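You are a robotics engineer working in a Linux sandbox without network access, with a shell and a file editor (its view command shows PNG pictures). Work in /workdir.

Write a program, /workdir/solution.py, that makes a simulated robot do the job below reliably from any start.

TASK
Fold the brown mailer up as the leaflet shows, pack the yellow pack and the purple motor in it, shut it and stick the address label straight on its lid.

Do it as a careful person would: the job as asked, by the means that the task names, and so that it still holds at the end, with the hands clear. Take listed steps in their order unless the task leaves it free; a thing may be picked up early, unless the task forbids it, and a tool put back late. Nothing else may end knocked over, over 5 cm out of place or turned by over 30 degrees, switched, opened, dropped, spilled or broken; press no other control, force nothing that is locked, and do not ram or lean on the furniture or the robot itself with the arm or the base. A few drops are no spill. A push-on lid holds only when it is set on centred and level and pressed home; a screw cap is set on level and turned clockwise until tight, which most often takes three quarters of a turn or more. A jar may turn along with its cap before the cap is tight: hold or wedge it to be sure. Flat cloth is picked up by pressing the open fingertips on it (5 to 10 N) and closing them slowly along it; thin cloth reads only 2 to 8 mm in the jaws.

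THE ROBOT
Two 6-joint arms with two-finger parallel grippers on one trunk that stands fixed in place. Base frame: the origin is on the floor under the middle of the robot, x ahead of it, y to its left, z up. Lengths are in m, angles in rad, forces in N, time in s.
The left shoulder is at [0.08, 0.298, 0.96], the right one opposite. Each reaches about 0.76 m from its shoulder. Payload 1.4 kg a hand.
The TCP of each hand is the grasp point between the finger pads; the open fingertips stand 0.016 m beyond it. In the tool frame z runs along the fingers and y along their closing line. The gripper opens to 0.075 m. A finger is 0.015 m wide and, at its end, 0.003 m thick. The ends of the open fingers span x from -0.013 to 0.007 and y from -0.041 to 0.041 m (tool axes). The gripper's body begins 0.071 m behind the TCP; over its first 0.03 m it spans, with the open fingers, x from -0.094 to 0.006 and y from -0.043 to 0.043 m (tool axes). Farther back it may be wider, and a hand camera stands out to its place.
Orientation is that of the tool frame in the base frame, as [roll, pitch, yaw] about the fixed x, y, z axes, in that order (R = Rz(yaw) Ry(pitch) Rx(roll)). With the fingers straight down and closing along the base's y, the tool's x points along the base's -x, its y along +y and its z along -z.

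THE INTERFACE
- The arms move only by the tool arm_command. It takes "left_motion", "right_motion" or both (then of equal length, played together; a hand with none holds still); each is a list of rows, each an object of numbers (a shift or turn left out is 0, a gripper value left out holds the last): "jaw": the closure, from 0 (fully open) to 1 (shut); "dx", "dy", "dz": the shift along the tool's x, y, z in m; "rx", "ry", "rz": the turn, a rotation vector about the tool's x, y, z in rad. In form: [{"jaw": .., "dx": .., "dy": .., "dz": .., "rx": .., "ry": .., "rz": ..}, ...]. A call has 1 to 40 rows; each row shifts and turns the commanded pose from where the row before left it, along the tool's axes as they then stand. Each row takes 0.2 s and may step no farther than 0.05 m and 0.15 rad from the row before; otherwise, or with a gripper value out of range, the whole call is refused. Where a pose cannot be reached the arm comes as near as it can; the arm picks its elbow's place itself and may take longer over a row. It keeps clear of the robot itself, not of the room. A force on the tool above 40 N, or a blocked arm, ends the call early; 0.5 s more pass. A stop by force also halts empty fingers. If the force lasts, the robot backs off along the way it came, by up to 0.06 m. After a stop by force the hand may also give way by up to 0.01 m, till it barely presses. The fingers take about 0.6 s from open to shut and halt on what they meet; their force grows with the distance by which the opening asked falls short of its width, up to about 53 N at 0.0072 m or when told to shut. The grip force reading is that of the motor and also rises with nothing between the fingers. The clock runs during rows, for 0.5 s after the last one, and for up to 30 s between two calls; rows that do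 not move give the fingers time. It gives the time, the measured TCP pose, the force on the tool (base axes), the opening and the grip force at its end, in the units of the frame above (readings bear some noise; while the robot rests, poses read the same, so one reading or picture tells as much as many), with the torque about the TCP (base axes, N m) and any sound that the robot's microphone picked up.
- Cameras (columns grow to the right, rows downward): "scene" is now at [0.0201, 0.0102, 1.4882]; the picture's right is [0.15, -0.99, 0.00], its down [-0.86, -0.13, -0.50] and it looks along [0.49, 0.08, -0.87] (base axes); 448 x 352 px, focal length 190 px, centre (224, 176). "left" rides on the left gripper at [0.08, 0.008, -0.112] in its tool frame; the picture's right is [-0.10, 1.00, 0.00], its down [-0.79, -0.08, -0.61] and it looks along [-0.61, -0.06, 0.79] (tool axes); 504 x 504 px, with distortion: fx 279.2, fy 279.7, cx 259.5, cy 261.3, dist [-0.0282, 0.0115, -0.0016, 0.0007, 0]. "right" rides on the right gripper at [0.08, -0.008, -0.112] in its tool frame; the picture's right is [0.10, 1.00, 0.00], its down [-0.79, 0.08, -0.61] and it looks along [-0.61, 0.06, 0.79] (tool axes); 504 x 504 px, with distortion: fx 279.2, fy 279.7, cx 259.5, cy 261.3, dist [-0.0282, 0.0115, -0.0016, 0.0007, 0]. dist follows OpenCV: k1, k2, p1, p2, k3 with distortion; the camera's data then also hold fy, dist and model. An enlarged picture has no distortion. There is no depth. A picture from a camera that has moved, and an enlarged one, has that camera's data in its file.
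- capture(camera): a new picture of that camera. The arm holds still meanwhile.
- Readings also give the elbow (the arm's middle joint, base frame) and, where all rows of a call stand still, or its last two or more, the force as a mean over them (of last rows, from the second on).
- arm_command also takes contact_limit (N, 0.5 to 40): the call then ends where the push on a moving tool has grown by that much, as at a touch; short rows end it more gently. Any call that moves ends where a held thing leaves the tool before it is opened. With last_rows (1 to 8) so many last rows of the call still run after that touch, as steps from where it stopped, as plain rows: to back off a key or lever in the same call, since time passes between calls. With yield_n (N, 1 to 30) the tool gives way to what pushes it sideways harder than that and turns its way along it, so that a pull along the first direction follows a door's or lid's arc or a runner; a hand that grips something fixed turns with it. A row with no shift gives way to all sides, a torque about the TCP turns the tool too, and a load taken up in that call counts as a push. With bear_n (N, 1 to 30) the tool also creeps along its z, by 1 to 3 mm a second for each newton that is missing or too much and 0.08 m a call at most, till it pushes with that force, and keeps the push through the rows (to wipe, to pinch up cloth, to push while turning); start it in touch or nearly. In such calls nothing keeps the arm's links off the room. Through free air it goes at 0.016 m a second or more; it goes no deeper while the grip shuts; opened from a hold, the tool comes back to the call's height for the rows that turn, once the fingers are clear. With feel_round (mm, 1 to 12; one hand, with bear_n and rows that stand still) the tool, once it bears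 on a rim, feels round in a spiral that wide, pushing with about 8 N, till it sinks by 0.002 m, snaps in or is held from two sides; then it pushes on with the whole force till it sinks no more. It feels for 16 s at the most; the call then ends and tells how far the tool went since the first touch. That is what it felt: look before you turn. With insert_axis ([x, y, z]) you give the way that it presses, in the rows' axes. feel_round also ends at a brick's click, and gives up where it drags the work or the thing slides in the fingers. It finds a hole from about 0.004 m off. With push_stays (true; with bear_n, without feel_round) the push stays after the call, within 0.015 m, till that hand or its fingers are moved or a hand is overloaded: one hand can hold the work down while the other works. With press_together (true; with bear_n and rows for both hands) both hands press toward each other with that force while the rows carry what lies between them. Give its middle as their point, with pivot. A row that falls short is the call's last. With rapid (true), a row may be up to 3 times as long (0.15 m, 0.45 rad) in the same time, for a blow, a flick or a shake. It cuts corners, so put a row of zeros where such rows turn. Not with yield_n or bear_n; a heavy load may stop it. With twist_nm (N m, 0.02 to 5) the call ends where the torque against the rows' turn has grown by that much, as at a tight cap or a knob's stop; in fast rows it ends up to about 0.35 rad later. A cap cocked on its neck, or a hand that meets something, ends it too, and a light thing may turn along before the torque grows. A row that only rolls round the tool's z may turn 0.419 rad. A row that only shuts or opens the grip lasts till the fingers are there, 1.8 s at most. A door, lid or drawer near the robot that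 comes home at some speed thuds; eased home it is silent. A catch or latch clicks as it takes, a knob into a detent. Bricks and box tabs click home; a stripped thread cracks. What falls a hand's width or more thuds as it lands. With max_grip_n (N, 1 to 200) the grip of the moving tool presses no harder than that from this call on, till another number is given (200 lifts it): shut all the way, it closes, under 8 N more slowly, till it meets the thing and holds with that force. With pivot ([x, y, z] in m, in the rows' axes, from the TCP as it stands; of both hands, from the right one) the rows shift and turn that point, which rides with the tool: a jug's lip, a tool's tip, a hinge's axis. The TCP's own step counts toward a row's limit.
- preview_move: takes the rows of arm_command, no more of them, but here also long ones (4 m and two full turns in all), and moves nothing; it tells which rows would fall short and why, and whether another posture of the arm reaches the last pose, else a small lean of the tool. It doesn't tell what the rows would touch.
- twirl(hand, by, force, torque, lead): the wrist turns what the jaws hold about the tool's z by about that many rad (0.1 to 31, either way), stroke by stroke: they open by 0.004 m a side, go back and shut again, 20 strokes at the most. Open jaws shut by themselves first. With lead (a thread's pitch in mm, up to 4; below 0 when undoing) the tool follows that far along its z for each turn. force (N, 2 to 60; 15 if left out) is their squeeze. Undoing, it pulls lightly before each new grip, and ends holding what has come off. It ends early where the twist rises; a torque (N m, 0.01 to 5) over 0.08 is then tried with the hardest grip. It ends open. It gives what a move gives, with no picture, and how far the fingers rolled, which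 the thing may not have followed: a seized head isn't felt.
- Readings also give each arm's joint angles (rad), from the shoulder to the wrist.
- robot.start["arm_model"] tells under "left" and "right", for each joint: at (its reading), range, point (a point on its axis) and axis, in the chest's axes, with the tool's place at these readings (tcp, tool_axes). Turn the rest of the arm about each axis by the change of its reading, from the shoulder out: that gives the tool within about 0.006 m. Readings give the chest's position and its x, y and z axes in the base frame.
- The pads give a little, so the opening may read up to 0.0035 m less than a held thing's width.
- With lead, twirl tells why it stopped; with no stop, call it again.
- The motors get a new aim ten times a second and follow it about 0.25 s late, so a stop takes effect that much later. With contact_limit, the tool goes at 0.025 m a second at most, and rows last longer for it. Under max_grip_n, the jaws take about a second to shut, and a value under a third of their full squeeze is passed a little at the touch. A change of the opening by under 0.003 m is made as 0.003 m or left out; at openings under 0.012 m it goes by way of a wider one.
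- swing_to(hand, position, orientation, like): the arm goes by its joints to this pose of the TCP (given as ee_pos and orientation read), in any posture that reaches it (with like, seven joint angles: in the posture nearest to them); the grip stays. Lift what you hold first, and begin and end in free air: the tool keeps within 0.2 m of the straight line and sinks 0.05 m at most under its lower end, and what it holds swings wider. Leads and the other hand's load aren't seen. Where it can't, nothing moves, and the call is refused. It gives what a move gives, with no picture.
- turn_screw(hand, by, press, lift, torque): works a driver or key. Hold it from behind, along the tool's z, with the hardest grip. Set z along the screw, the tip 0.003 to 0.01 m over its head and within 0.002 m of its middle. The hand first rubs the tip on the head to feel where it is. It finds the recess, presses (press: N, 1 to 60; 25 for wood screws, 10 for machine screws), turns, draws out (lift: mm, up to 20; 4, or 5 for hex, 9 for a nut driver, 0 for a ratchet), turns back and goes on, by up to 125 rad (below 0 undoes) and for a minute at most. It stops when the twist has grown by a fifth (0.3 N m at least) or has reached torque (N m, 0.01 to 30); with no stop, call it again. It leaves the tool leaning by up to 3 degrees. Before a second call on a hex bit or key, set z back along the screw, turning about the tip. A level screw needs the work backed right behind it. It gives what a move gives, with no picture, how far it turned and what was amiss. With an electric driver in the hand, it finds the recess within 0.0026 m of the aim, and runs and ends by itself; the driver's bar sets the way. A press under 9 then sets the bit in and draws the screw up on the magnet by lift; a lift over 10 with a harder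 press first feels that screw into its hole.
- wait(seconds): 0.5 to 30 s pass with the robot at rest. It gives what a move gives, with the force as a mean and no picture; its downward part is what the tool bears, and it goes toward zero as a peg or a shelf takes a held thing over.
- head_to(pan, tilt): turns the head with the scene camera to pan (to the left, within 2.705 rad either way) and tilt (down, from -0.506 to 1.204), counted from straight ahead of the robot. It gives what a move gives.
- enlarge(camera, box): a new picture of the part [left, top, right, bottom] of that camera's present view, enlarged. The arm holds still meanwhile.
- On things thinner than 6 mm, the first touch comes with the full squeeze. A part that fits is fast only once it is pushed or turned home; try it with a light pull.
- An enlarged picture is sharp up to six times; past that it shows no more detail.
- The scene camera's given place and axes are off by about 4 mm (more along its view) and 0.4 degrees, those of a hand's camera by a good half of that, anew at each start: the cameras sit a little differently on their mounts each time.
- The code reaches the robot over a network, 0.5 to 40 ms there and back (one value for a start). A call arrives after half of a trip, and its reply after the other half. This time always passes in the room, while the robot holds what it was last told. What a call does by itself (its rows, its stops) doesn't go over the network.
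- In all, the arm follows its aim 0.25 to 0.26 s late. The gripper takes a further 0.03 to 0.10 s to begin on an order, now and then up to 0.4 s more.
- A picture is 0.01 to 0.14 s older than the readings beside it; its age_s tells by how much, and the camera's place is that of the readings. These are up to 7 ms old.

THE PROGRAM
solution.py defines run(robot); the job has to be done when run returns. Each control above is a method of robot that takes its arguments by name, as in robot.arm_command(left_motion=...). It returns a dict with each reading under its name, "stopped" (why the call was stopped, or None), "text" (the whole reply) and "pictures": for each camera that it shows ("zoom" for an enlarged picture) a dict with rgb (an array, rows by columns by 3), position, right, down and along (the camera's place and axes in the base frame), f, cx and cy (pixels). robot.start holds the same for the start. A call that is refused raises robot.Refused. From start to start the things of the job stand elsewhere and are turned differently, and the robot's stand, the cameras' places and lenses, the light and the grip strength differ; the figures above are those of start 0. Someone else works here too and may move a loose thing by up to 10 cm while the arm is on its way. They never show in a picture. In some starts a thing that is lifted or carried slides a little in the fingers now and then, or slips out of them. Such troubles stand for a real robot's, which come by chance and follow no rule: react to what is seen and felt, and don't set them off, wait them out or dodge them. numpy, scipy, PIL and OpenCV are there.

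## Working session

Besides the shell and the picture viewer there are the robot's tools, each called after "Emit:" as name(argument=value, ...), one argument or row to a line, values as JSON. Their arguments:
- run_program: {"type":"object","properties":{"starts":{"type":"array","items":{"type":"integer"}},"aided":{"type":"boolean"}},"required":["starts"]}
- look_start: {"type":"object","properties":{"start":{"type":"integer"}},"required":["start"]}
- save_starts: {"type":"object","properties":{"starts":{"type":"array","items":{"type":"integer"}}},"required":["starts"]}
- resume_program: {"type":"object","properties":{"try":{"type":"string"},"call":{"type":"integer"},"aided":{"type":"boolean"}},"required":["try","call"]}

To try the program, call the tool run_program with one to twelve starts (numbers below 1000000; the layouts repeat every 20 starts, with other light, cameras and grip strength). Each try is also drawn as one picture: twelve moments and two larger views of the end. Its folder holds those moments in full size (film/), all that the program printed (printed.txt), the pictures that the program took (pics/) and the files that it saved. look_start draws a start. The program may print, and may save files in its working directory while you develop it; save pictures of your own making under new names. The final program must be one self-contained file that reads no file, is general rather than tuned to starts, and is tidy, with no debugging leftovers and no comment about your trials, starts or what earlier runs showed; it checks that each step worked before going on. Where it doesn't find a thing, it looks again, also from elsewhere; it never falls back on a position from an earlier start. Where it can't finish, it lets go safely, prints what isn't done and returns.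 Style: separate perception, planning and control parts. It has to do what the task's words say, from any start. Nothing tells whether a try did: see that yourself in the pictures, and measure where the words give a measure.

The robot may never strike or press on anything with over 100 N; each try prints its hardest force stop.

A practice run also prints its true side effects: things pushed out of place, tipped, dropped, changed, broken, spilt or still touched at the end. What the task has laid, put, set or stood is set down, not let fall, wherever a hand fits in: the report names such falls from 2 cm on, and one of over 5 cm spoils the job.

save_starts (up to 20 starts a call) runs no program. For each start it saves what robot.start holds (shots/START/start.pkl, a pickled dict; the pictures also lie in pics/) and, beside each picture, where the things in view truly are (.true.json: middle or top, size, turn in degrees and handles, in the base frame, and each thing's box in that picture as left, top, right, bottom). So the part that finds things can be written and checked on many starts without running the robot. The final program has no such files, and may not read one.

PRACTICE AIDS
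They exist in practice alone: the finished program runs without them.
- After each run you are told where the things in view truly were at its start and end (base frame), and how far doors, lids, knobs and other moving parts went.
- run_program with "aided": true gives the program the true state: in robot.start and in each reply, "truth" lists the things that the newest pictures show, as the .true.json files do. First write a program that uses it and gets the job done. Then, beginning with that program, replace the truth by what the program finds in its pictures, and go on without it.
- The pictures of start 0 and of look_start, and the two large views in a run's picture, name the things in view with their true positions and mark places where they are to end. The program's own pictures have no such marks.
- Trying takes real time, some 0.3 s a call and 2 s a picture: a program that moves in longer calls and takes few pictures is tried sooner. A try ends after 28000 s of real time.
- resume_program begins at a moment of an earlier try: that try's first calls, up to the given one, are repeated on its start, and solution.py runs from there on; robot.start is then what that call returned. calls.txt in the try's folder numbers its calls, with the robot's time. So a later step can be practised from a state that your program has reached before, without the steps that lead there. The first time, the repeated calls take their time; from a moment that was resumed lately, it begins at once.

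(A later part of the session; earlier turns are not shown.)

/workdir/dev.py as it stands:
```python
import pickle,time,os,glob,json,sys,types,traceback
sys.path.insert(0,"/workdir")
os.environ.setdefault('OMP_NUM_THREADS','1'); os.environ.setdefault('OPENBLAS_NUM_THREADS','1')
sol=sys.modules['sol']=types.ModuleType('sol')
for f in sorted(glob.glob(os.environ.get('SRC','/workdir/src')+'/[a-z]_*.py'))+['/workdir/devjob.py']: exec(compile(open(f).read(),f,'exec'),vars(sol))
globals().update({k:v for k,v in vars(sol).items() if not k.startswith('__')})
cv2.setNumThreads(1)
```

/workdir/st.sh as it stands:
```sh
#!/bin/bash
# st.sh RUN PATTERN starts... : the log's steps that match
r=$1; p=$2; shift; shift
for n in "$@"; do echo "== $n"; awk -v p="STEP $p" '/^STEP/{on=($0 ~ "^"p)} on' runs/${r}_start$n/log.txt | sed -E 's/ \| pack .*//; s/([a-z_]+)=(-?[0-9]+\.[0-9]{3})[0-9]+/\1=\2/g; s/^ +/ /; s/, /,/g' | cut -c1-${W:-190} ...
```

```bash
cd /workdir && (for n in 4 9; do python3 dry.py $n > /tmp/d$n.txt 2>&1; done &) ; (for n in 12 16; do python3 dry.py $n > /tmp/d$n.txt 2>&1; done &); grep -h '^cal' runs/073_start{0,4,9,10,8}/log.txt; grep TEXT runs/073_start{0,4,9,8}/log.txt | grep -v 'click\|left the tool' | sed 's/runs.073_start//; s/.log.txt: *TEXT//; s/out of reach, approached as far as the arm can//' | cut -c1-200; tail -n 8 runs/073_start5/log.txt | cut -c1-200
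```

```text
cal left True [-0.2  0.1  0.   4.4  0.4  1.9] [ 1. -2.  1.] [-2.  1. -1.]
cal right True [ 0.2 -0.3 -0.2  2.4 -0.1  1.5] [ 1. -2.  1.] [2. 1. 4.]
cal left True [-0.1 -0.   0.2  4.3  0.4  2. ] [-0. -2.  0.] [-2.  2.  0.]
cal left True [-0.1 -0.1 -0.1  3.9 -0.6 -0.4] [-8. -7.  1.] [-1. -2. -2.]
cal right True [ 0.2 -0.2 -0.   0.9  1.  -1.7] [-9. -7.  0.] [1. 0. 0.]
cal left True [-0.1 -0.2 -0.1  4.  -0.6 -0.5] [-9. -7.  1.] [-1. -1. -2.]
cal left True [ 0.2 -0.3 -0.2 -4.3  0.8  0. ] [-1.  9.  5.] [-2.  0.  2.]
cal right True [-0.1  0.  -0.  -4.7 -0.8  5. ] [2. 7. 0.] [ 3. -0. -2.]
cal left True [ 0.1 -0.5 -0.1 -4.2  0.7  0. ] [-3.  8.  4.] [-2.  0.  2.]
cal left True [-0.1 -0.  -0.2  2.9  0.9  0.3] [-1.  6. 10.] [-1. -0. -4.]
cal right True [-0.3 -0.2  0.3  2.8 -1.  -1.7] [ 1.  7. 10.] [1. 1. 1.]
cal left True [-0.1 -0.2 -0.3  2.9  0.9  0.3] [-2.  8.  9.] [-1.  0. -5.]
cal left True [-0.1  0.2 -0.5  0.9 -1.6 -0.4] [ 7. -1. -1.] [ 1. -1.  0.]
cal right True [ 0.  -0.   0.2  0.4  1.5  2. ] [ 5. -4. -2.] [-0. -0.  1.]
0 93 arm_command ['right hand : row 15 (row 15: the arm would meet the other arm; short by 0.003 m and 0.0 rad)']
0 106 arm_command ['stops so far: 1, the hardest at 43 N', 'stopped in row 8 (left hand): the force on the tool passed its limit at 43 N (the readings are from after the stop); the commanded pose is n
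0 107 arm_command ['stops so far: 1, the hardest at 43 N']
0 108 arm_command ['stops so far: 1, the hardest at 43 N']
0 109 arm_command ['stops so far: 1, the hardest at 43 N']
0 110 arm_command ['stops so far: 1, the hardest at 43 N']
0 111 arm_command ['stops so far: 1, the hardest at 43 N']
0 112 arm_command ['stops so far: 1, the hardest at 43 N']
0 113 arm_command ['stops so far: 1, the hardest at 43 N']
0 114 arm_command ['stops so far: 1, the hardest at 43 N']
0 115 arm_command ['stops so far: 1, the hardest at 43 N']
0 118 arm_command ['stops so far: 1, the hardest at 43 N']
0 120 arm_command ['stops so far: 1, the hardest at 43 N']
0 121 arm_command ['stops so far: 1, the hardest at 43 N']
0 122 arm_command ['stops so far: 1, the hardest at 43 N']
0 123 arm_command ['stops so far: 1, the hardest at 43 N']
0 125 arm_command ['stops so far: 1, the hardest at 43 N']
0 126 wait ['stops so far: 1, the hardest at 43 N']
0 127 arm_command ['stops so far: 1, the hardest at 43 N']
0 128 wait ['stops so far: 1, the hardest at 43 N']
0 129 arm_command ['stops so far: 1, the hardest at 43 N']
0 130 arm_command ['stops so far: 1, the hardest at 43 N']
0 131 wait ['stops so far: 1, the hardest at 43 N']
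0 132 arm_command ['stops so far: 1, the hardest at 43 N']
0 133 arm_command ['stops so far: 1, the hardest at 43 N']
0 136 arm_command ['stops so far: 1, the hardest at 43 N']
0 138 arm_command ['stops so far: 1, the hardest at 43 N']
0 139 arm_command ['stops so far: 1, the hardest at 43 N']
0 140 wait ['stops so far: 1, the hardest at 43 N']
0 141 arm_command ['stops so far: 1, the hardest at 43 N']
0 142 arm_command ['stops so far: 1, the hardest at 43 N']
0 145 arm_command ['stops so far: 1, the hardest at 43 N']
0 147 arm_command ['stops so far: 1, the hardest at 43 N']
0 148 arm_command ['stops so far: 1, the hardest at 43 N']
0 149 wait ['stops so far: 1, the hardest at 43 N']
0 150 arm_command ['stops so far: 1, the hardest at 43 N']
0 151 arm_command ['stops so far: 1, the hardest at 43 N']
0 154 arm_command ['stops so far: 1, the hardest at 43 N']
0 156 arm_command ['stops so far: 1, the hardest at 43 N']
0 157 arm_command ['stops so far: 1, the hardest at 43 N']
0 158 wait ['stops so far: 1, the hardest at 43 N']
0 159 arm_command ['stops so far: 1, the hardest at 43 N']
0 160 arm_command ['stops so far: 1, the hardest at 43 N']
0 161 wait ['stops so far: 1, the hardest at 43 N']
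0 162 arm_command ['stops so far: 1, the hardest at 43 N']
0 163 arm_command ['stops so far: 1, the hardest at 43 N']
0 166 arm_command ['stops so far: 1, the hardest at 43 N']
0 168 arm_command ['stops so far: 1, the hardest at 43 N']
0 169 arm_command ['stops so far: 1, the hardest at 43 N']
0 170 wait ['stops so far: 1, the hardest at 43 N']
0 171 arm_command ['stops so far: 1, the hardest at 43 N']
0 172 arm_command ['stops so far: 1, the hardest at 43 N']
0 173 wait ['stops so far: 1, the hardest at 43 N']
0 174 arm_command ['stops so far: 1, the hardest at 43 N']
0 175 arm_command ['stops so far: 1, the hardest at 43 N']
0 178 arm_command ['stops so far: 1, the hardest at 43 N']
0 180 arm_command ['stops so far: 1, the hardest at 43 N']
0 181 arm_command ['stops so far: 1, the hardest at 43 N']
0 182 wait ['stops so far: 1, the hardest at 43 N']
0 183 arm_command ['stops so far: 1, the hardest at 43 N']
0 184 arm_command ['stops so far: 1, the hardest at 43 N']
0 185 wait ['stops so far: 1, the hardest at 43 N']
0 186 arm_command ['stops so far: 1, the hardest at 43 N']
0 187 arm_command ['stops so far: 1, the hardest at 43 N']
0 190 arm_command ['stops so far: 1, the hardest at 43 N']
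0 192 arm_command ['stops so far: 1, the hardest at 43 N']
0 193 arm_command ['stops so far: 1, the hardest at 43 N']
0 194 wait ['stops so far: 1, the hardest at 43 N']
0 195 arm_command ['stops so far: 1, the hardest at 43 N']
0 196 arm_command ['stops so far: 1, the hardest at 43 N']
0 197 wait ['stops so far: 1, the hardest at 43 N']
0 198 arm_command ['stops so far: 1, the hardest at 43 N']
0 199 arm_command ['stops so far: 1, the hardest at 43 N']
0 202 arm_command ['stops so far: 1, the hardest at 43 N']
0 204 arm_command ['stops so far: 1, the hardest at 43 N']
0 205 arm_command ['stops so far: 1, the hardest at 43 N']
0 206 wait ['stops so far: 1, the hardest at 43 N']
0 207 arm_command ['stops so far: 1, the hardest at 43 N']
0 208 arm_command ['stops so far: 1, the hardest at 43 N']
0 209 wait ['stops so far: 1, the hardest at 43 N']
0 210 arm_command ['stops so far: 1, the hardest at 43 N']
0 211 arm_command ['stops so far: 1, the hardest at 43 N']
0 214 arm_command ['stops so far: 1, the hardest at 43 N']
0 216 arm_command ['stops so far: 1, the hardest at 43 N']
0 217 arm_command ['stops so far: 1, the hardest at 43 N']
0 218 wait ['stops so far: 1, the hardest at 43 N']
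0 219 arm_command ['stops so far: 1, the hardest at 43 N']
0 220 arm_command ['stops so far: 1, the hardest at 43 N']
0 221 wait ['stops so far: 1, the hardest at 43 N']
0 222 arm_command ['stops so far: 1, the hardest at 43 N']
0 223 arm_command ['stops so far: 1, the hardest at 43 N']
0 226 arm_command ['stops so far: 1, the hardest at 43 N']
0 228 arm_command ['stops so far: 1, the hardest at 43 N']
0 229 arm_command ['stops so far: 1, the hardest at 43 N']
0 230 wait ['stops so far: 1, the hardest at 43 N']
0 231 arm_command ['stops so far: 1, the hardest at 43 N']
0 232 arm_command ['stops so far: 1, the hardest at 43 N']
0 233 wait ['stops so far: 1, the hardest at 43 N']
0 234 arm_command ['stops so far: 1, the hardest at 43 N']
0 235 arm_command ['stops so far: 1, the hardest at 43 N']
0 238 arm_command ['stops so far: 1, the hardest at 43 N']
0 240 arm_command ['stops so far: 1, the hardest at 43 N']
0 241 arm_command ['stops so far: 1, the hardest at 43 N']
0 242 wait ['stops so far: 1, the hardest at 43 N']
0 243 arm_command ['stops so far: 1, the hardest at 43 N']
0 244 arm_command ['stops so far: 1, the hardest at 43 N']
0 245 arm_command ['stops so far: 1, the hardest at 43 N']
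0 246 arm_command ['stops so far: 1, the hardest at 43 N']
0 247 arm_command ['stops so far: 1, the hardest at 43 N']
0 248 arm_command ['stops so far: 1, the hardest at 43 N']
0 249 arm_command ['stops so far: 1, the hardest at 43 N']
0 252 arm_command ['stops so far: 1, the hardest at 43 N']
0 254 arm_command ['stops so far: 1, the hardest at 43 N']
0 255 arm_command ['stops so far: 1, the hardest at 43 N']
0 256 wait ['stops so far: 1, the hardest at 43 N']
0 257 arm_command ['stops so far: 1, the hardest at 43 N']
0 258 arm_command ['stops so far: 1, the hardest at 43 N']
0 259 arm_command ['stops so far: 1, the hardest at 43 N']
0 260 arm_command ['stops so far: 1, the hardest at 43 N']
0 261 arm_command ['stops so far: 1, the hardest at 43 N']
0 262 arm_command ['stops so far: 1, the hardest at 43 N']
0 263 arm_command ['stops so far: 1, the hardest at 43 N']
0 264 arm_command ['stops so far: 1, the hardest at 43 N']
0 266 arm_command ['stops so far: 1, the hardest at 43 N']
0 267 arm_command ['stops so far: 1, the hardest at 43 N']
0 268 arm_command ['stops so far: 1, the hardest at 43 N']
0 269 arm_command ['stops so far: 1, the hardest at 43 N']
0 270 arm_command ['stops so far: 1, the hardest at 43 N']
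0 273 arm_command ['stops so far: 1, the hardest at 43 N']
0 275 arm_command ['stops so far: 1, the hardest at 43 N']
0 276 arm_command ['stops so far: 1, the hardest at 43 N']
0 277 wait ['stops so far: 1, the hardest at 43 N']
0 278 arm_command ['stops so far: 1, the hardest at 43 N']
0 279 arm_command ['stops so far: 1, the hardest at 43 N']
0 282 arm_command ['stops so far: 1, the hardest at 43 N']
0 284 arm_command ['stops so far: 1, the hardest at 43 N']
0 285 arm_command ['stops so far: 1, the hardest at 43 N']
0 286 wait ['stops so far: 1, the hardest at 43 N']
0 287 arm_command ['stops so far: 1, the hardest at 43 N']
0 288 arm_command ['stops so far: 1, the hardest at 43 N']
0 289 arm_command ['stops so far: 1, the hardest at 43 N']
0 290 arm_command ['stops so far: 1, the hardest at 43 N']
0 291 arm_command ['stops so far: 1, the hardest at 43 N']
0 292 arm_command ['stops so far: 1, the hardest at 43 N']
0 293 arm_command ['stops so far: 1, the hardest at 43 N']
0 296 arm_command ['stops so far: 1, the hardest at 43 N']
0 298 arm_command ['stops so far: 1, the hardest at 43 N']
0 299 arm_command ['stops so far: 1, the hardest at 43 N']
0 300 wait ['stops so far: 1, the hardest at 43 N']
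0 301 arm_command ['stops so far: 1, the hardest at 43 N']
0 302 arm_command ['stops so far: 1, the hardest at 43 N']
0 303 arm_command ['stops so far: 1, the hardest at 43 N']
0 304 arm_command ['stops so far: 1, the hardest at 43 N']
0 305 arm_command ['stops so far: 1, the hardest at 43 N']
0 306 arm_command ['stops so far: 1, the hardest at 43 N']
0 307 arm_command ['stops so far: 1, the hardest at 43 N']
0 308 arm_command ['stops so far: 1, the hardest at 43 N']
0 309 arm_command ["right hand : row 1 (row 1: the arm can't take that pose from this posture; short by 0.0 m and 0.052 rad)", 'stops so far: 1, the hardest at 43 N']
0 310 arm_command ['stops so far: 1, the hardest at 43 N']
0 311 arm_command ['stops so far: 1, the hardest at 43 N']
0 312 arm_command ['stops so far: 1, the hardest at 43 N']
0 313 arm_command ['stops so far: 1, the hardest at 43 N']
0 314 arm_command ['stops so far: 1, the hardest at 43 N']
0 315 arm_command ['stops so far: 1, the hardest at 43 N']
0 316 arm_command ['stops so far: 1, the hardest at 43 N']
0 317 arm_command ['stops so far: 1, the hardest at 43 N']
0 318 arm_command ['stops so far: 1, the hardest at 43 N']
0 321 arm_command ['stops so far: 1, the hardest at 43 N']
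0 323 arm_command ['stops so far: 1, the hardest at 43 N']
0 324 arm_command ['stops so far: 1, the hardest at 43 N']
0 325 wait ['stops so far: 1, the hardest at 43 N']
0 326 arm_command ['stops so far: 1, the hardest at 43 N']
0 327 arm_command ['stops so far: 1, the hardest at 43 N']
0 330 arm_command ['stops so far: 1, the hardest at 43 N']
0 332 arm_command ['stops so far: 1, the hardest at 43 N']
0 333 arm_command ['stops so far: 1, the hardest at 43 N']
0 334 wait ['stops so far: 1, the hardest at 43 N']
0 335 arm_command ['stops so far: 1, the hardest at 43 N']
0 336 arm_command ['stops so far: 1, the hardest at 43 N']
0 337 arm_command ['stops so far: 1, the hardest at 43 N']
0 338 arm_command ['stops so far: 1, the hardest at 43 N']
0 339 arm_command ['stops so far: 1, the hardest at 43 N']
0 340 arm_command ['stops so far: 1, the hardest at 43 N']
0 341 arm_command ['stops so far: 1, the hardest at 43 N']
0 344 arm_command ['stops so far: 1, the hardest at 43 N']
0 346 arm_command ['stops so far: 1, the hardest at 43 N']
0 347 arm_command ['stops so far: 1, the hardest at 43 N']
0 348 wait ['stops so far: 1, the hardest at 43 N']
0 349 arm_command ['stops so far: 1, the hardest at 43 N']
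0 350 arm_command ['stops so far: 1, the hardest at 43 N']
0 351 arm_command ['stops so far: 1, the hardest at 43 N']
0 352 arm_command ['stops so far: 1, the hardest at 43 N']
0 353 arm_command ['stops so far: 1, the hardest at 43 N']
0 354 arm_command ['stops so far: 1, the hardest at 43 N']
0 355 arm_command ['stops so far: 1, the hardest at 43 N']
0 356 arm_command ['stops so far: 1, the hardest at 43 N']
0 357 arm_command ['stops so far: 1, the hardest at 43 N']
0 360 arm_command ['stops so far: 1, the hardest at 43 N']
0 362 arm_command ['stops so far: 1, the hardest at 43 N']
0 363 arm_command ['stops so far: 1, the hardest at 43 N']
0 364 wait ['stops so far: 1, the hardest at 43 N']
0 365 arm_command ['stops so far: 1, the hardest at 43 N']
0 366 arm_command ['stops so far: 1, the hardest at 43 N']
0 367 arm_command ['stops so far: 1, the hardest at 43 N']
0 368 arm_command ['stops so far: 1, the hardest at 43 N']
0 369 arm_command ['stops so far: 1, the hardest at 43 N']
0 370 arm_command ['stops so far: 1, the hardest at 43 N']
0 371 arm_command ['stops so far: 1, the hardest at 43 N']
0 372 arm_command ['stops so far: 1, the hardest at 43 N']
0 373 arm_command ['stops so far: 1, the hardest at 43 N']
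0 374 arm_command ['stops so far: 1, the hardest at 43 N']
0 375 arm_command ['stops so far: 1, the hardest at 43 N']
0 376 arm_command ['stops so far: 1, the hardest at 43 N']
0 379 arm_command ['stops so far: 1, the hardest at 43 N']
0 381 arm_command ['stops so far: 1, the hardest at 43 N']
0 382 arm_command ['stops so far: 1, the hardest at 43 N']
0 383 wait ['stops so far: 1, the hardest at 43 N']
0 384 arm_command ['stops so far: 1, the hardest at 43 N']
0 385 arm_command ['stops so far: 1, the hardest at 43 N']
0 386 arm_command ['stops so far: 1, the hardest at 43 N']
0 387 arm_command ['stops so far: 1, the hardest at 43 N']
0 388 arm_command ['stops so far: 1, the hardest at 43 N']
0 389 arm_command ['stops so far: 1, the hardest at 43 N']
0 390 arm_command ['stops so far: 1, the hardest at 43 N']
0 391 arm_command ['stops so far: 1, the hardest at 43 N']
0 392 arm_command ['stops so far: 1, the hardest at 43 N']
0 393 arm_command ['stops so far: 1, the hardest at 43 N']
0 394 arm_command ['stops so far: 1, the hardest at 43 N']
0 395 arm_command ['stops so far: 1, the hardest at 43 N']
0 396 arm_command ['stops so far: 1, the hardest at 43 N']
0 397 arm_command ['stops so far: 1, the hardest at 43 N']
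0 398 arm_command ['stops so far: 1, the hardest at 43 N']
0 399 arm_command ['stops so far: 1, the hardest at 43 N']
0 400 arm_command ['stops so far: 1, the hardest at 43 N']
0 401 arm_command ['stops so far: 1, the hardest at 43 N']
0 402 arm_command ['stops so far: 1, the hardest at 43 N']
0 403 arm_command ['stops so far: 1, the hardest at 43 N']
0 405 arm_command ['stops so far: 1, the hardest at 43 N']
0 406 arm_command ['stops so far: 1, the hardest at 43 N']
0 407 arm_command ['stops so far: 1, the hardest at 43 N']
0 408 arm_command ['stops so far: 1, the hardest at 43 N']
4 94 arm_command ["left hand : row 10 (row 10: the arm would meet the robot's body; short by 0.008 m and 0.07 rad)"]
4 103 arm_command ['right hand : row 14 (row 14: joint 4 at its end (1 is at the shoulder); short by 0.033 m and 0.087 rad)']
4 112 arm_command ["right hand : row 17 (row 17: the arm would meet the robot's body; short by 0.005 m and 0.017 rad)"]
9 111 arm_command ["right hand : row 12 (row 12: the arm would meet the robot's body; short by 0.001 m and 0.087 rad)"]
9 120 arm_command ['left hand : row 11 (row 11: joint 4 at its end (1 is at the shoulder); short by 0.01 m and 0.035 rad)']
9 133 arm_command ["right hand : row 8 (row 8: the arm would meet the robot's body; short by 0.001 m and 0.07 rad)"]
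8 72 arm_command ['stops so far: 1, the hardest at 40 N', 'stopped in row 7 (left hand): the force on the tool passed its limit at 40 N (the readings are from after the stop); the commanded pose is no
8 73 arm_command ['stops so far: 1, the hardest at 40 N']
8 74 arm_command ['stops so far: 1, the hardest at 40 N']
8 75 arm_command ['stops so far: 1, the hardest at 40 N']
8 76 arm_command ['stops so far: 1, the hardest at 40 N']
8 77 arm_command ['stops so far: 1, the hardest at 40 N']
8 80 arm_command ['stops so far: 1, the hardest at 40 N']
8 82 arm_command ['stops so far: 1, the hardest at 40 N']
8 83 arm_command ['stops so far: 1, the hardest at 40 N']
8 84 arm_command ['stops so far: 1, the hardest at 40 N']
8 85 arm_command ['stops so far: 1, the hardest at 40 N']
8 86 arm_command ['stops so far: 1, the hardest at 40 N']
8 87 arm_command ['stops so far: 1, the hardest at 40 N']
8 88 arm_command ['stops so far: 1, the hardest at 40 N']
8 89 arm_command ['stops so far: 1, the hardest at 40 N']
8 90 arm_command ['stops so far: 1, the hardest at 40 N']
8 91 arm_command ['stops so far: 1, the hardest at 40 N']
8 92 arm_command ['stops so far: 1, the hardest at 40 N']
8 93 arm_command ['stops so far: 1, the hardest at 40 N']
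8 96 arm_command ['stops so far: 1, the hardest at 40 N']
8 98 arm_command ['stops so far: 1, the hardest at 40 N']
8 99 arm_command ['stops so far: 1, the hardest at 40 N']
8 100 wait ['stops so far: 1, the hardest at 40 N']
8 101 arm_command ['stops so far: 1, the hardest at 40 N']
8 102 arm_command ['stops so far: 1, the hardest at 40 N']
8 105 arm_command ['stops so far: 1, the hardest at 40 N']
8 107 arm_command ['stops so far: 1, the hardest at 40 N']
8 108 arm_command ['stops so far: 1, the hardest at 40 N']
8 109 wait ['stops so far: 1, the hardest at 40 N']
8 110 arm_command ['stops so far: 1, the hardest at 40 N']
8 111 arm_command ['stops so far: 1, the hardest at 40 N']
8 114 arm_command ['stops so far: 1, the hardest at 40 N']
8 116 arm_command ['stops so far: 1, the hardest at 40 N']
8 117 arm_command ['stops so far: 1, the hardest at 40 N']
8 118 wait ['stops so far: 1, the hardest at 40 N']
8 119 arm_command ['stops so far: 1, the hardest at 40 N']
8 120 arm_command ['stops so far: 1, the hardest at 40 N']
8 121 wait ['stops so far: 1, the hardest at 40 N']
8 122 arm_command ['stops so far: 1, the hardest at 40 N']
8 123 arm_command ['stops so far: 1, the hardest at 40 N']
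8 126 arm_command ['stops so far: 1, the hardest at 40 N']
8 128 arm_command ['stops so far: 1, the hardest at 40 N']
8 129 arm_command ['stops so far: 1, the hardest at 40 N']
8 130 wait ['stops so far: 1, the hardest at 40 N']
8 131 arm_command ['stops so far: 1, the hardest at 40 N']
8 132 arm_command ['stops so far: 1, the hardest at 40 N']
8 133 wait ['stops so far: 1, the hardest at 40 N']
8 134 arm_command ['stops so far: 1, the hardest at 40 N']
8 135 arm_command ['stops so far: 1, the hardest at 40 N']
8 138 arm_command ['stops so far: 1, the hardest at 40 N']
8 140 arm_command ['stops so far: 1, the hardest at 40 N']
8 141 arm_command ['stops so far: 1, the hardest at 40 N']
8 142 wait ['stops so far: 1, the hardest at 40 N']
8 143 arm_command ['stops so far: 1, the hardest at 40 N']
8 144 arm_command ['stops so far: 1, the hardest at 40 N']
8 145 arm_command ['stops so far: 1, the hardest at 40 N']
8 146 arm_command ['stops so far: 1, the hardest at 40 N']
8 147 arm_command ['stops so far: 1, the hardest at 40 N']
8 148 arm_command ['stops so far: 1, the hardest at 40 N']
8 149 arm_command ['stops so far: 1, the hardest at 40 N']
8 152 arm_command ['stops so far: 1, the hardest at 40 N']
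8 154 arm_command ['stops so far: 1, the hardest at 40 N']
8 155 arm_command ['stops so far: 1, the hardest at 40 N']
8 156 wait ['stops so far: 1, the hardest at 40 N']
8 157 arm_command ['stops so far: 1, the hardest at 40 N']
8 158 arm_command ['stops so far: 1, the hardest at 40 N']
8 159 wait ['stops so far: 1, the hardest at 40 N']
8 160 arm_command ['stops so far: 1, the hardest at 40 N']
8 161 arm_command ['stops so far: 1, the hardest at 40 N']
8 164 arm_command ['stops so far: 1, the hardest at 40 N']
8 166 arm_command ['stops so far: 1, the hardest at 40 N']
8 167 arm_command ['stops so far: 1, the hardest at 40 N']
8 168 wait ['stops so far: 1, the hardest at 40 N']
8 169 arm_command ['stops so far: 1, the hardest at 40 N']
8 170 arm_command ['stops so far: 1, the hardest at 40 N']
8 171 wait ['stops so far: 1, the hardest at 40 N']
8 172 arm_command ['stops so far: 1, the hardest at 40 N']
8 173 arm_command ['stops so far: 1, the hardest at 40 N']
8 176 arm_command ['stops so far: 1, the hardest at 40 N']
8 178 arm_command ['stops so far: 1, the hardest at 40 N']
8 179 arm_command ['stops so far: 1, the hardest at 40 N']
8 180 wait ['stops so far: 1, the hardest at 40 N']
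8 181 arm_command ['stops so far: 1, the hardest at 40 N']
8 182 arm_command ['stops so far: 1, the hardest at 40 N']
8 183 wait ['stops so far: 1, the hardest at 40 N']
8 184 arm_command ['stops so far: 1, the hardest at 40 N']
8 185 arm_command ['stops so far: 1, the hardest at 40 N']
8 188 arm_command ['stops so far: 1, the hardest at 40 N']
8 190 arm_command ['stops so far: 1, the hardest at 40 N']
8 191 arm_command ['stops so far: 1, the hardest at 40 N']
8 192 wait ['stops so far: 1, the hardest at 40 N']
8 193 arm_command ['stops so far: 1, the hardest at 40 N']
8 194 arm_command ['stops so far: 1, the hardest at 40 N']
8 195 wait ['stops so far: 1, the hardest at 40 N']
8 196 arm_command ['stops so far: 1, the hardest at 40 N']
8 197 arm_command ['stops so far: 1, the hardest at 40 N']
8 200 arm_command ['stops so far: 1, the hardest at 40 N']
8 202 arm_command ['stops so far: 1, the hardest at 40 N']
8 203 arm_command ['stops so far: 1, the hardest at 40 N']
8 204 wait ['stops so far: 1, the hardest at 40 N']
8 205 arm_command ['stops so far: 1, the hardest at 40 N']
8 206 arm_command ['stops so far: 1, the hardest at 40 N']
8 207 wait ['stops so far: 1, the hardest at 40 N']
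8 208 arm_command ['stops so far: 1, the hardest at 40 N']
8 209 arm_command ['stops so far: 1, the hardest at 40 N']
8 212 arm_command ['stops so far: 1, the hardest at 40 N']
8 214 arm_command ['stops so far: 1, the hardest at 40 N']
8 215 arm_command ['stops so far: 1, the hardest at 40 N']
8 216 wait ['stops so far: 1, the hardest at 40 N']
8 217 arm_command ['stops so far: 1, the hardest at 40 N']
8 218 arm_command ['stops so far: 1, the hardest at 40 N']
8 219 wait ['stops so far: 1, the hardest at 40 N']
8 220 arm_command ['stops so far: 1, the hardest at 40 N']
8 221 arm_command ['stops so far: 1, the hardest at 40 N']
8 224 arm_command ['stops so far: 1, the hardest at 40 N']
8 226 arm_command ['stops so far: 1, the hardest at 40 N']
8 227 arm_command ['stops so far: 1, the hardest at 40 N']
8 228 wait ['stops so far: 1, the hardest at 40 N']
8 229 arm_command ['stops so far: 1, the hardest at 40 N']
8 230 arm_command ['stops so far: 1, the hardest at 40 N']
8 231 arm_command ['stops so far: 1, the hardest at 40 N']
8 232 arm_command ['stops so far: 1, the hardest at 40 N']
8 233 arm_command ['stops so far: 1, the hardest at 40 N']
8 234 arm_command ['stops so far: 1, the hardest at 40 N']
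8 235 arm_command ['stops so far: 1, the hardest at 40 N']
8 238 arm_command ['stops so far: 1, the hardest at 40 N']
8 240 arm_command ['stops so far: 1, the hardest at 40 N']
8 241 arm_command ['stops so far: 1, the hardest at 40 N']
8 242 wait ['stops so far: 1, the hardest at 40 N']
8 243 arm_command ['stops so far: 1, the hardest at 40 N']
8 244 arm_command ['stops so far: 1, the hardest at 40 N']
8 245 wait ['stops so far: 1, the hardest at 40 N']
8 246 arm_command ['stops so far: 1, the hardest at 40 N']
8 247 arm_command ['stops so far: 1, the hardest at 40 N']
8 250 arm_command ['stops so far: 1, the hardest at 40 N']
8 252 arm_command ['stops so far: 1, the hardest at 40 N']
8 253 arm_command ['stops so far: 1, the hardest at 40 N']
8 254 wait ['stops so far: 1, the hardest at 40 N']
8 255 arm_command ['stops so far: 1, the hardest at 40 N']
8 256 arm_command ['stops so far: 1, the hardest at 40 N']
8 257 arm_command ['stops so far: 1, the hardest at 40 N']
8 258 arm_command ['stops so far: 1, the hardest at 40 N']
8 259 arm_command ['stops so far: 1, the hardest at 40 N']
8 260 arm_command ['stops so far: 1, the hardest at 40 N']
8 261 arm_command ['stops so far: 1, the hardest at 40 N']
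8 263 arm_command ['stops so far: 1, the hardest at 40 N']
8 264 arm_command ['stops so far: 1, the hardest at 40 N']
8 265 arm_command ['stops so far: 1, the hardest at 40 N']
8 266 arm_command ['stops so far: 1, the hardest at 40 N']
8 267 arm_command ['stops so far: 1, the hardest at 40 N']
8 268 arm_command ['stops so far: 1, the hardest at 40 N']
8 269 arm_command ['stops so far: 1, the hardest at 40 N']
8 271 arm_command ['stops so far: 1, the hardest at 40 N']
8 272 arm_command ['stops so far: 1, the hardest at 40 N']
8 273 arm_command ['stops so far: 1, the hardest at 40 N']
8 274 arm_command ['stops so far: 1, the hardest at 40 N']
8 275 arm_command ['stops so far: 1, the hardest at 40 N']
8 278 arm_command ['stops so far: 1, the hardest at 40 N']
8 280 arm_command ['stops so far: 1, the hardest at 40 N']
8 281 arm_command ['stops so far: 1, the hardest at 40 N']
8 282 wait ['stops so far: 1, the hardest at 40 N']
8 283 arm_command ['stops so far: 1, the hardest at 40 N']
8 284 arm_command ['stops so far: 1, the hardest at 40 N']
8 287 arm_command ['stops so far: 1, the hardest at 40 N']
8 288 arm_command ['stops so far: 1, the hardest at 40 N']
8 289 arm_command ['stops so far: 1, the hardest at 40 N']
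8 290 arm_command ['stops so far: 1, the hardest at 40 N']
8 293 arm_command ['stops so far: 1, the hardest at 40 N']
8 295 arm_command ['stops so far: 1, the hardest at 40 N']
8 296 arm_command ['stops so far: 1, the hardest at 40 N']
8 297 wait ['stops so far: 1, the hardest at 40 N']
8 298 arm_command ['stops so far: 1, the hardest at 40 N']
8 299 arm_command ['stops so far: 1, the hardest at 40 N']
8 300 arm_command ['stops so far: 1, the hardest at 40 N']
8 301 arm_command ['stops so far: 1, the hardest at 40 N']
8 302 arm_command ['stops so far: 1, the hardest at 40 N']
8 303 arm_command ['stops so far: 1, the hardest at 40 N']
8 304 arm_command ['stops so far: 1, the hardest at 40 N']
8 307 arm_command ['stops so far: 1, the hardest at 40 N']
8 309 arm_command ['stops so far: 1, the hardest at 40 N']
8 310 arm_command ['stops so far: 1, the hardest at 40 N']
8 311 wait ['stops so far: 1, the hardest at 40 N']
8 312 arm_command ['stops so far: 1, the hardest at 40 N']
8 313 arm_command ['stops so far: 1, the hardest at 40 N']
8 314 arm_command ['stops so far: 1, the hardest at 40 N']
8 315 arm_command ['stops so far: 1, the hardest at 40 N']
8 316 arm_command ['stops so far: 1, the hardest at 40 N']
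8 317 arm_command ['stops so far: 1, the hardest at 40 N']
8 318 arm_command ['stops so far: 1, the hardest at 40 N']
8 319 arm_command ['stops so far: 1, the hardest at 40 N']
8 320 arm_command ['stops so far: 1, the hardest at 40 N']
8 321 arm_command ['stops so far: 1, the hardest at 40 N']
8 322 arm_command ['stops so far: 1, the hardest at 40 N']
8 323 arm_command ['stops so far: 1, the hardest at 40 N']
8 324 arm_command ['stops so far: 1, the hardest at 40 N']
8 325 arm_command ['stops so far: 1, the hardest at 40 N']
8 326 arm_command ['stops so far: 1, the hardest at 40 N']
8 327 arm_command ['stops so far: 1, the hardest at 40 N']
8 328 arm_command ['stops so far: 1, the hardest at 40 N']
8 329 arm_command ['stops so far: 1, the hardest at 40 N']
8 330 arm_command ['stops so far: 1, the hardest at 40 N']
8 331 arm_command ['stops so far: 1, the hardest at 40 N']
8 332 arm_command ['stops so far: 1, the hardest at 40 N']
8 335 arm_command ['stops so far: 1, the hardest at 40 N']
8 338 arm_command ['stops so far: 1, the hardest at 40 N']
8 339 wait ['stops so far: 1, the hardest at 40 N']
8 340 arm_command ['stops so far: 1, the hardest at 40 N']
8 341 arm_command ['stops so far: 1, the hardest at 40 N']
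8 344 arm_command ['stops so far: 1, the hardest at 40 N']
8 346 arm_command ['stops so far: 1, the hardest at 40 N']
8 347 arm_command ['stops so far: 1, the hardest at 40 N']
8 348 wait ['stops so far: 1, the hardest at 40 N']
8 349 arm_command ['stops so far: 1, the hardest at 40 N']
8 350 arm_command ['stops so far: 1, the hardest at 40 N']
8 351 arm_command ['stops so far: 1, the hardest at 40 N']
8 352 arm_command ['stops so far: 1, the hardest at 40 N']
8 353 arm_command ['stops so far: 1, the hardest at 40 N']
8 354 arm_command ['stops so far: 1, the hardest at 40 N']
8 355 arm_command ['stops so far: 1, the hardest at 40 N']
8 359 arm_command ['stops so far: 1, the hardest at 40 N']
8 361 arm_command ['stops so far: 1, the hardest at 40 N']
    try: _Job.confirm(s,hand,name)
         ~~~~~~~~~~~~^^^^^^^^^^^^^
  File "/workdir/src/j_job.py", line 154, in confirm
    view, (T, size) = self.eyes.from_hand(hand)[0], self.scene.blocks[name]
                                                    ~~~~~~~~~~~~~~~~~^^^^^^
KeyError: 'pack'

EXC ('pack', ('pack',)) t=739 cpu=217
```

```bash
cd /workdir && ./st.sh 073 '(crease|set_back)' 3 6 7 11 | sed -E 's/ [lr] o[0-9]+ / /g; s/plan [a-z ]*wall/plan/' | cut -c1-150
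```

```text
== 3
STEP crease_front try 0 call 111 t=220
 plan left u=0.022 follow=0 hold_u=0.031 hold_v=0.032 heading=44.7 tilt=45.5 roll=-192 hold_heading=99.5 hold_tilt=1.13 room 15 cost 9 7s 
 3 c114 e[-1,0,-3] F[0,0,0] e[1,-1,-1] F[-2,-2,20] | 467 -10 -90.0 front=48 back=36
 10 c116 e[-4,1,-3] F[-6,-1,7] e[2,0,-1] F[1,0,21] | 467 -10 -90.0 front=141 back=36 feL=-12 feR=-12
 17 c117 e[1,-2,-1] F[0,0,0] e[-1,-1,-3] F[-5,-4,0] | 467 -10 -90.0 front=84 back=36
 look p119 467 -3 -89.9 front=82 back=37 
STEP crease_back try 0 call 120 t=261
 plan right first_u=0.061 last_u=0.052 first_v=0.185 last_v=0.194 follow=0.305 hold_u=0.16 heading=137 tilt=67.4 roll=-97.1 hold_heading=-7.29 hold_ti
 3 c123 e[0,-1,1] F[-1,1,0] e[1,1,-4] F[0,-1,22] | 467 -10 -90.0 front=84 back=36
 13 c126 e[-16,-4,-6] F[4,2,10] e[1,2,-4] F[-1,0,23] | 467 -10 -90.0 front=58 back=160 lid=-5 beL=-70 beR=-70
 23 c127 e[1,1,-2] F[1,0,0] e[0,0,-4] F[0,0,0] | 467 -10 -90.0 front=67 back=97 beL=-38 beR=-38
 look p129 467 -3 -90.0 front=66 back=98 beL=-20 beR=-20 
STEP crease_front try 1 call 130 t=313
 plan right u=0.041 follow=0 hold_u=0.07 hold_v=0.031 heading=146 tilt=44.1 roll=-1.63 hold_heading=90.5 hold_tilt=48 room -9 cost 263 9s 
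 plan left u=0.027 follow=0.204 hold_u=0.060 hold_v=0.03 heading=40.9 tilt=49.2 roll=-180 hold_heading=92.8 hold_tilt=48 room -8 cost 251 19s ELSEWHER
 TROUBLE NoRoom no room to fold the front wall
 look p135 467 -3 -89.9 front=65 back=98 beL=-20 beR=-20 
STEP crease_front try 2 call 136 t=346
 plan left u=0.025 follow=0.020 hold_u=0.060 hold_v=0.03 heading=61.3 tilt=37 roll=-31.3 hold_heading=93.2 hold_tilt=48 room -8 cost 251 10s 
 plan left u=0.022 follow=0 hold_u=0.060 hold_v=0.03 heading=60.5 tilt=42 roll=-33.5 hold_heading=93 hold_tilt=48 room -8 cost 249 15s ELSEWHERE 478 -
 TROUBLE NoRoom no room to fold the front wall
 look p141 467 -3 -89.9 front=65 back=98 beL=-20 beR=-20 
STEP crease_front try 3 call 142 t=376
STOP ('crease_front',()) t=376 cpu=122
== 6
STEP crease_front try 0 call 91 t=174
 plan right u=0.036 follow=0.011 hold_u=0.007 hold_v=0.042 heading=137 tilt=45.7 roll=18.9 hold_heading=76.7 hold_tilt=17 room 14 cost 8 8s 
 3 c94 e[-1,1,2] F[-1,0,1] e[-2,0,0] F[1,0,20] | 518 9 -91.0 front=48 back=39
 10 c96 e[-2,-3,-2] F[-4,0,7] e[-1,0,0] F[0,0,21] | 520 10 -90.0 front=141 back=39 feL=-12 feR=-12
 17 c97 e[1,2,-1] F[1,1,0] e[-1,-1,-4] F[6,-3,0] | 520 10 -90.0 front=84 back=39
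 look p99 511 9 -90.7 front=80(!84) back=41 
STEP crease_back try 0 call 100 t=214
 plan right first_u=0.081 last_u=0.057 first_v=0.176 last_v=0.2 follow=0.21 hold_u=0.193 heading=135 tilt=60.2 roll=-146 hold_heading=125 hold_tilt=1.
 3 c103 e[2,-4,3] F[-1,0,0] e[0,-1,0] F[-2,3,21] | 520 10 -90.0 front=84 back=39
 13 c105 e[-14,-3,-8] F[4,1,10] e[0,-1,0] F[-2,1,21] | 518 8 -91.0 front=67 back=156 beR=-55 wingR=6
 23 c106 e[0,0,-4] F[1,-1,0] e[-1,-1,-2] F[0,0,0] | 518 8 -91.0 front=67 back=93 beL=-27 beR=-27 wingR=6
 look p108 509 8 -91.5 front=64(!67) back=93 beL=-21 beR=-20 
STEP crease_front try 1 call 109 t=267
 plan left u=0.043 follow=0.115 hold_u=0.061 hold_v=0.032 heading=71.2 tilt=34.3 roll=-28.8 hold_heading=90.3 hold_tilt=46.2 room -6 cost 192 8s 
 plan left u=0.039 follow=0.097 hold_u=0.061 hold_v=0.031 heading=59.4 tilt=38.7 roll=-41.1 hold_heading=90.3 hold_tilt=45.5 room -6 cost 189 14s ELSE
 TROUBLE NoRoom no room to fold the front wall
 look p114 509 8 -91.3 front=63(!67) back=93 beL=-26 beR=-20 wingR=4 
STEP crease_front try 2 call 115 t=294
 plan left u=0.045 follow=0.020 hold_u=0.026 hold_v=0.031 heading=46 tilt=44 roll=-41.3 hold_heading=89.9 hold_tilt=46.1 room -7 cost 193 9s 
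 plan right u=0.022 follow=0.039 hold_u=0.07 hold_v=0.031 heading=128 tilt=44.6 roll=50.9 hold_heading=89.5 hold_tilt=45.5 room -6 cost 186 15s ELSEWH
 TROUBLE NoRoom no room to fold the front wall
 look p120 509 8 -91.2 front=69 back=93 beL=-27 beR=-27 wingR=5 
STEP crease_front try 3 call 121 t=323
STOP ('crease_front',()) t=323 cpu=109
== 7
STEP crease_front try 0 call 77 t=141
 plan right u=0.032 follow=0.088 hold_u=0.002 hold_v=0.038 heading=146 tilt=55 roll=27.8 hold_heading=82.1 hold_tilt=15.4 room 16 cost 7 7s 
 3 c80 e[1,1,-1] F[0,-1,1] e[-3,0,-3] F[-1,1,19] | 528 68 -91.0 front=47 back=39
 10 c82 e[-3,-4,-4] F[-5,0,7] e[-2,1,-3] F[1,0,18] | 528 68 -91.0 front=141 back=39 feL=-12 feR=-12
 17 c83 e[0,2,-1] F[0,0,0] e[0,0,-3] F[5,-2,-1] | 528 68 -91.0 front=84 back=39
 look p85 530 65 -90.6 front=80 back=39 
STEP crease_back try 0 call 86 t=182
 plan right first_u=0.092 last_u=0.051 first_v=0.182 last_v=0.193 follow=0.193 hold_u=0.195 heading=131 tilt=67.9 roll=-131 hold_heading=130 hold_tilt
 3 c89 e[-2,-1,2] F[-1,0,0] e[3,1,-3] F[-2,2,21] | 528 68 -91.0 front=84 back=39
 13 c91 e[-17,-4,-10] F[4,1,10] e[3,1,-3] F[-3,2,21] | 527 68 -91.0 front=58 back=160 lid=-6 beR=-70 wingR=6
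 23 c93 e[0,0,-3] F[2,1,0] e[0,-1,-2] F[0,0,0] | 527 68 -91.0 front=67 back=97 beL=-36 beR=-36 wingR=11
 look p95 528 64 -91.5 front=68 back=96 beL=-20 beR=-20 wingR=9 
STEP crease_front try 1 call 96 t=237
 plan right u=0.049 follow=0 hold_u=0.026 hold_v=0.03 heading=116 tilt=50.2 roll=-102 hold_heading=89.9 hold_tilt=48 room -9 cost 243 6s 
 plan right u=0.040 follow=0.102 hold_u=0.026 hold_v=0.03 heading=124 tilt=55 roll=-104 hold_heading=89.9 hold_tilt=48 room -9 cost 240 12s ELSEWHERE 
 TROUBLE NoRoom no room to fold the front wall
 look p101 528 64 -91.4 front=68 back=96 beL=-20 beR=-20 wingR=9 
STEP crease_front try 2 call 102 t=260
 plan right u=0.022 follow=0.152 hold_u=0.059 hold_v=0.03 heading=127 tilt=43.1 roll=51.5 hold_heading=85.9 hold_tilt=48 room -7 cost 238 7s 
 plan right u=0.022 follow=0.139 hold_u=0.060 hold_v=0.03 heading=134 tilt=48.8 roll=53 hold_heading=86.8 hold_tilt=48 room -8 cost 236 12s ELSEWHERE 
 TROUBLE NoRoom no room to fold the front wall
 look p107 529 64 -91.4 front=68 back=96 beL=-20 beR=-20 wingR=10 
STEP crease_front try 3 call 108 t=286
STOP ('crease_front',()) t=286 cpu=91
== 11
STEP crease_front try 0 call 77 t=144
 plan right u=0.038 follow=0.001 hold_u=0.002 hold_v=0.043 heading=135 tilt=48.7 roll=-32.5 hold_heading=82.5 hold_tilt=12 room 15 cost 8 8s 
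 3 c80 e[-1,0,2] F[0,0,1] e[-3,0,-2] F[1,0,19] | 519 47 -83.0 front=48 back=39
 10 c82 e[3,0,3] F[-5,0,7] e[-3,0,-3] F[1,0,20] | 520 47 -83.0 front=140 back=39 feL=-10 feR=-10
 17 c83 e[1,1,0] F[0,1,-1] e[-1,0,-5] F[-2,2,-1] | 520 47 -83.0 front=83 back=39
 look p85 520 39 -83.1 front=82 back=40 
STEP crease_back try 0 call 86 t=184
 plan left first_u=0.058 last_u=0.047 first_v=0.188 last_v=0.199 follow=0.013 hold_u=0.191 heading=28.3 tilt=57.2 roll=-62.4 hold_heading=71.9 hold_ti
 plan left first_u=0.05 last_u=0.044 first_v=0.19 last_v=0.2 follow=0 hold_u=0.189 heading=12.8 tilt=65.3 roll=-78 hold_heading=56.2 hold_tilt=-2.15 l
 3 c89 e[-2,2,6] F[0,0,0] e[-2,1,-3] F[-2,-3,20] | 519 47 -83.0 front=83 back=39
 13 c91 e[14,11,-12] F[7,1,9] e[-2,1,-3] F[-2,-1,19] | 518 47 -83.0 front=83 back=144 beL=-18 beR=-18
 23 c92 e[-1,1,-3] F[1,0,0] e[-2,1,-6] F[3,1,-1] | 518 48 -82.0 front=83 back=85 beL=-6 beR=-6
 look p94 519 40 -82.8 front=82 back=85 beL=-5 beR=-5 
STEP set_back_wall 68 try 0 call 95 t=252
 plan's lean right hold_u=0.053 hold_skew=-4.55 hold_flip=0.452 u=0.1 heading=151 tilt=47.8 roll=-91.8 room 19 cost 12 5s 
 1 c98 e[-2,-2,-2] F[-1,1,0] e[-3,-1,3] F[2,-1,1] | 518 48 -82.0 front=83 back=85 beL=-6 beR=-6
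 2 c100 e[-2,-2,-2] F[-1,0,0] e[-2,0,3] F[0,0,2] | 517 48 -82.0 front=82 back=83 beL=-6 beR=-6
 3 c101 e[-2,-2,-2] F[0,0,0] e[-2,-1,3] F[-3,4,13] | 517 48 -82.0 front=88 back=82 beL=-6 beR=-6
 5 c103 e[0,0,1] F[-2,0,0] e[-1,-1,3] F[0,0,12] | 517 48 -82.0 front=88 back=68 beL=-6 beR=-6
 11 c104 e[0,1,-3] F[1,0,-1] e[-1,2,-3] F[-1,0,-1] | 517 48 -82.0 front=83 back=68 beL=-6 beR=-6
 look p106 518 40 -82.8 front=82 back=68 beL=-4 beR=-5 
STEP set_back_wall 87 try 0 call 155 t=399
 plan's lean left hold_u=0.035 hold_skew=4.76 hold_flip=-0.621 u=0.1 heading=14 tilt=47.6 roll=-115 room 19 cost 12 5s 
 1 c158 e[2,-1,0] F[-2,0,-1] e[-1,2,1] F[-1,0,0] | 519 48 -83.0 front=84 back=65 feL=92 beL=85 feR=92 beR=87
 2 c160 e[2,-1,0] F[-1,0,-1] e[0,2,1] F[1,0,0] | 519 48 -83.0 front=80 back=65 feL=92 beL=85 feR=92 beR=87
 3 c161 e[2,-1,0] F[-2,0,0] e[-2,3,0] F[-3,-3,12] | 519 47 -83.0 front=88 back=66 feL=92 beL=85 feR=92 beR=87
 5 c163 e[-3,1,-2] F[1,0,0] e[-2,3,0] F[0,0,12] | 519 48 -83.0 front=88 back=87 feL=92 beL=85 feR=92 beR=87
 11 c164 e[-2,-1,-3] F[0,0,-1] e[-1,-1,-2] F[0,0,-1] | 518 47 -83.0 front=83 back=84 feL=92 beL=85 feR=92 beR=87
 look p166 519 40 -83.0 front=81 back=84 feL=97 beL=85 feR=95 beR=87 
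STEP set_back_wall 87 try 1 call 167 t=428
 plan's lean right hold_u=0.044 hold_skew=-4.01 hold_flip=0.142 u=0.1 heading=138 tilt=41.8 roll=-72.2 room 19 cost 12 5s 
 1 c170 e[-3,-2,3] F[1,1,0] e[0,-2,3] F[0,0,1] | 518 47 -83.0 front=83 back=84 feL=92 beL=85 feR=92
 2 c172 e[-3,-2,3] F[0,1,0] e[-1,-1,2] F[0,0,0] | 518 47 -83.0 front=81 back=84 feL=92 beL=85 feR=92
 3 c173 e[-3,-2,3] F[0,0,-1] e[-1,-2,1] F[0,1,11] | 518 47 -83.0 front=87 back=84 feL=92 beL=85 feR=92
 5 c175 e[-4,-1,-4] F[1,0,0] e[-1,-2,1] F[0,0,12] | 518 47 -83.0 front=87 back=87 feL=92 beL=85 feR=92 beR=87
 11 c176 e[1,1,-3] F[2,0,0] e[0,3,-2] F[-2,2,-1] | 517 47 -83.0 front=82 back=84 feL=92 beL=85 feR=92 beR=87
 look p178 518 39 -83.3 front=81 back=84 feL=97 beL=85 feR=95 beR=87 
STEP set_back_wall 87 try 2 call 179 t=456
 plan's lean left hold_u=0.053 hold_skew=4.86 hold_flip=-0.412 u=0.1 heading=23.7 tilt=36.2 roll=-94.4 room 19 cost 12 5s 
 1 c182 e[1,1,1] F[0,0,-1] e[0,0,4] F[2,2,1] | 517 47 -83.0 front=82 back=84 feL=92 feR=92 beR=87
 2 c184 e[1,1,1] F[-2,0,0] e[0,0,3] F[0,0,0] | 517 46 -83.0 front=80 back=84 feL=92 feR=92 beR=87
 3 c185 e[1,1,1] F[-1,0,0] e[-1,1,2] F[-3,-4,13] | 517 47 -83.0 front=88 back=84 feL=92 feR=92 beR=87
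 5 c187 e[-2,2,-2] F[0,-1,0] e[-1,1,2] F[-1,0,12] | 517 47 -83.0 front=88 back=88 beL=85 feR=92 beR=87
 11 c188 e[1,2,-1] F[0,-1,0] e[-1,-1,-3] F[-2,-2,-2] | 517 47 -83.0 front=83 back=85 beL=85 feR=92 beR=87
 look p190 518 39 -83.5 front=81 back=84 feL=97 beL=84 feR=95 beR=87 
STEP set_back_wall 87 try 3 call 191 t=484
STOP ('set_back_wall',(87,)) t=484 cpu=127
```

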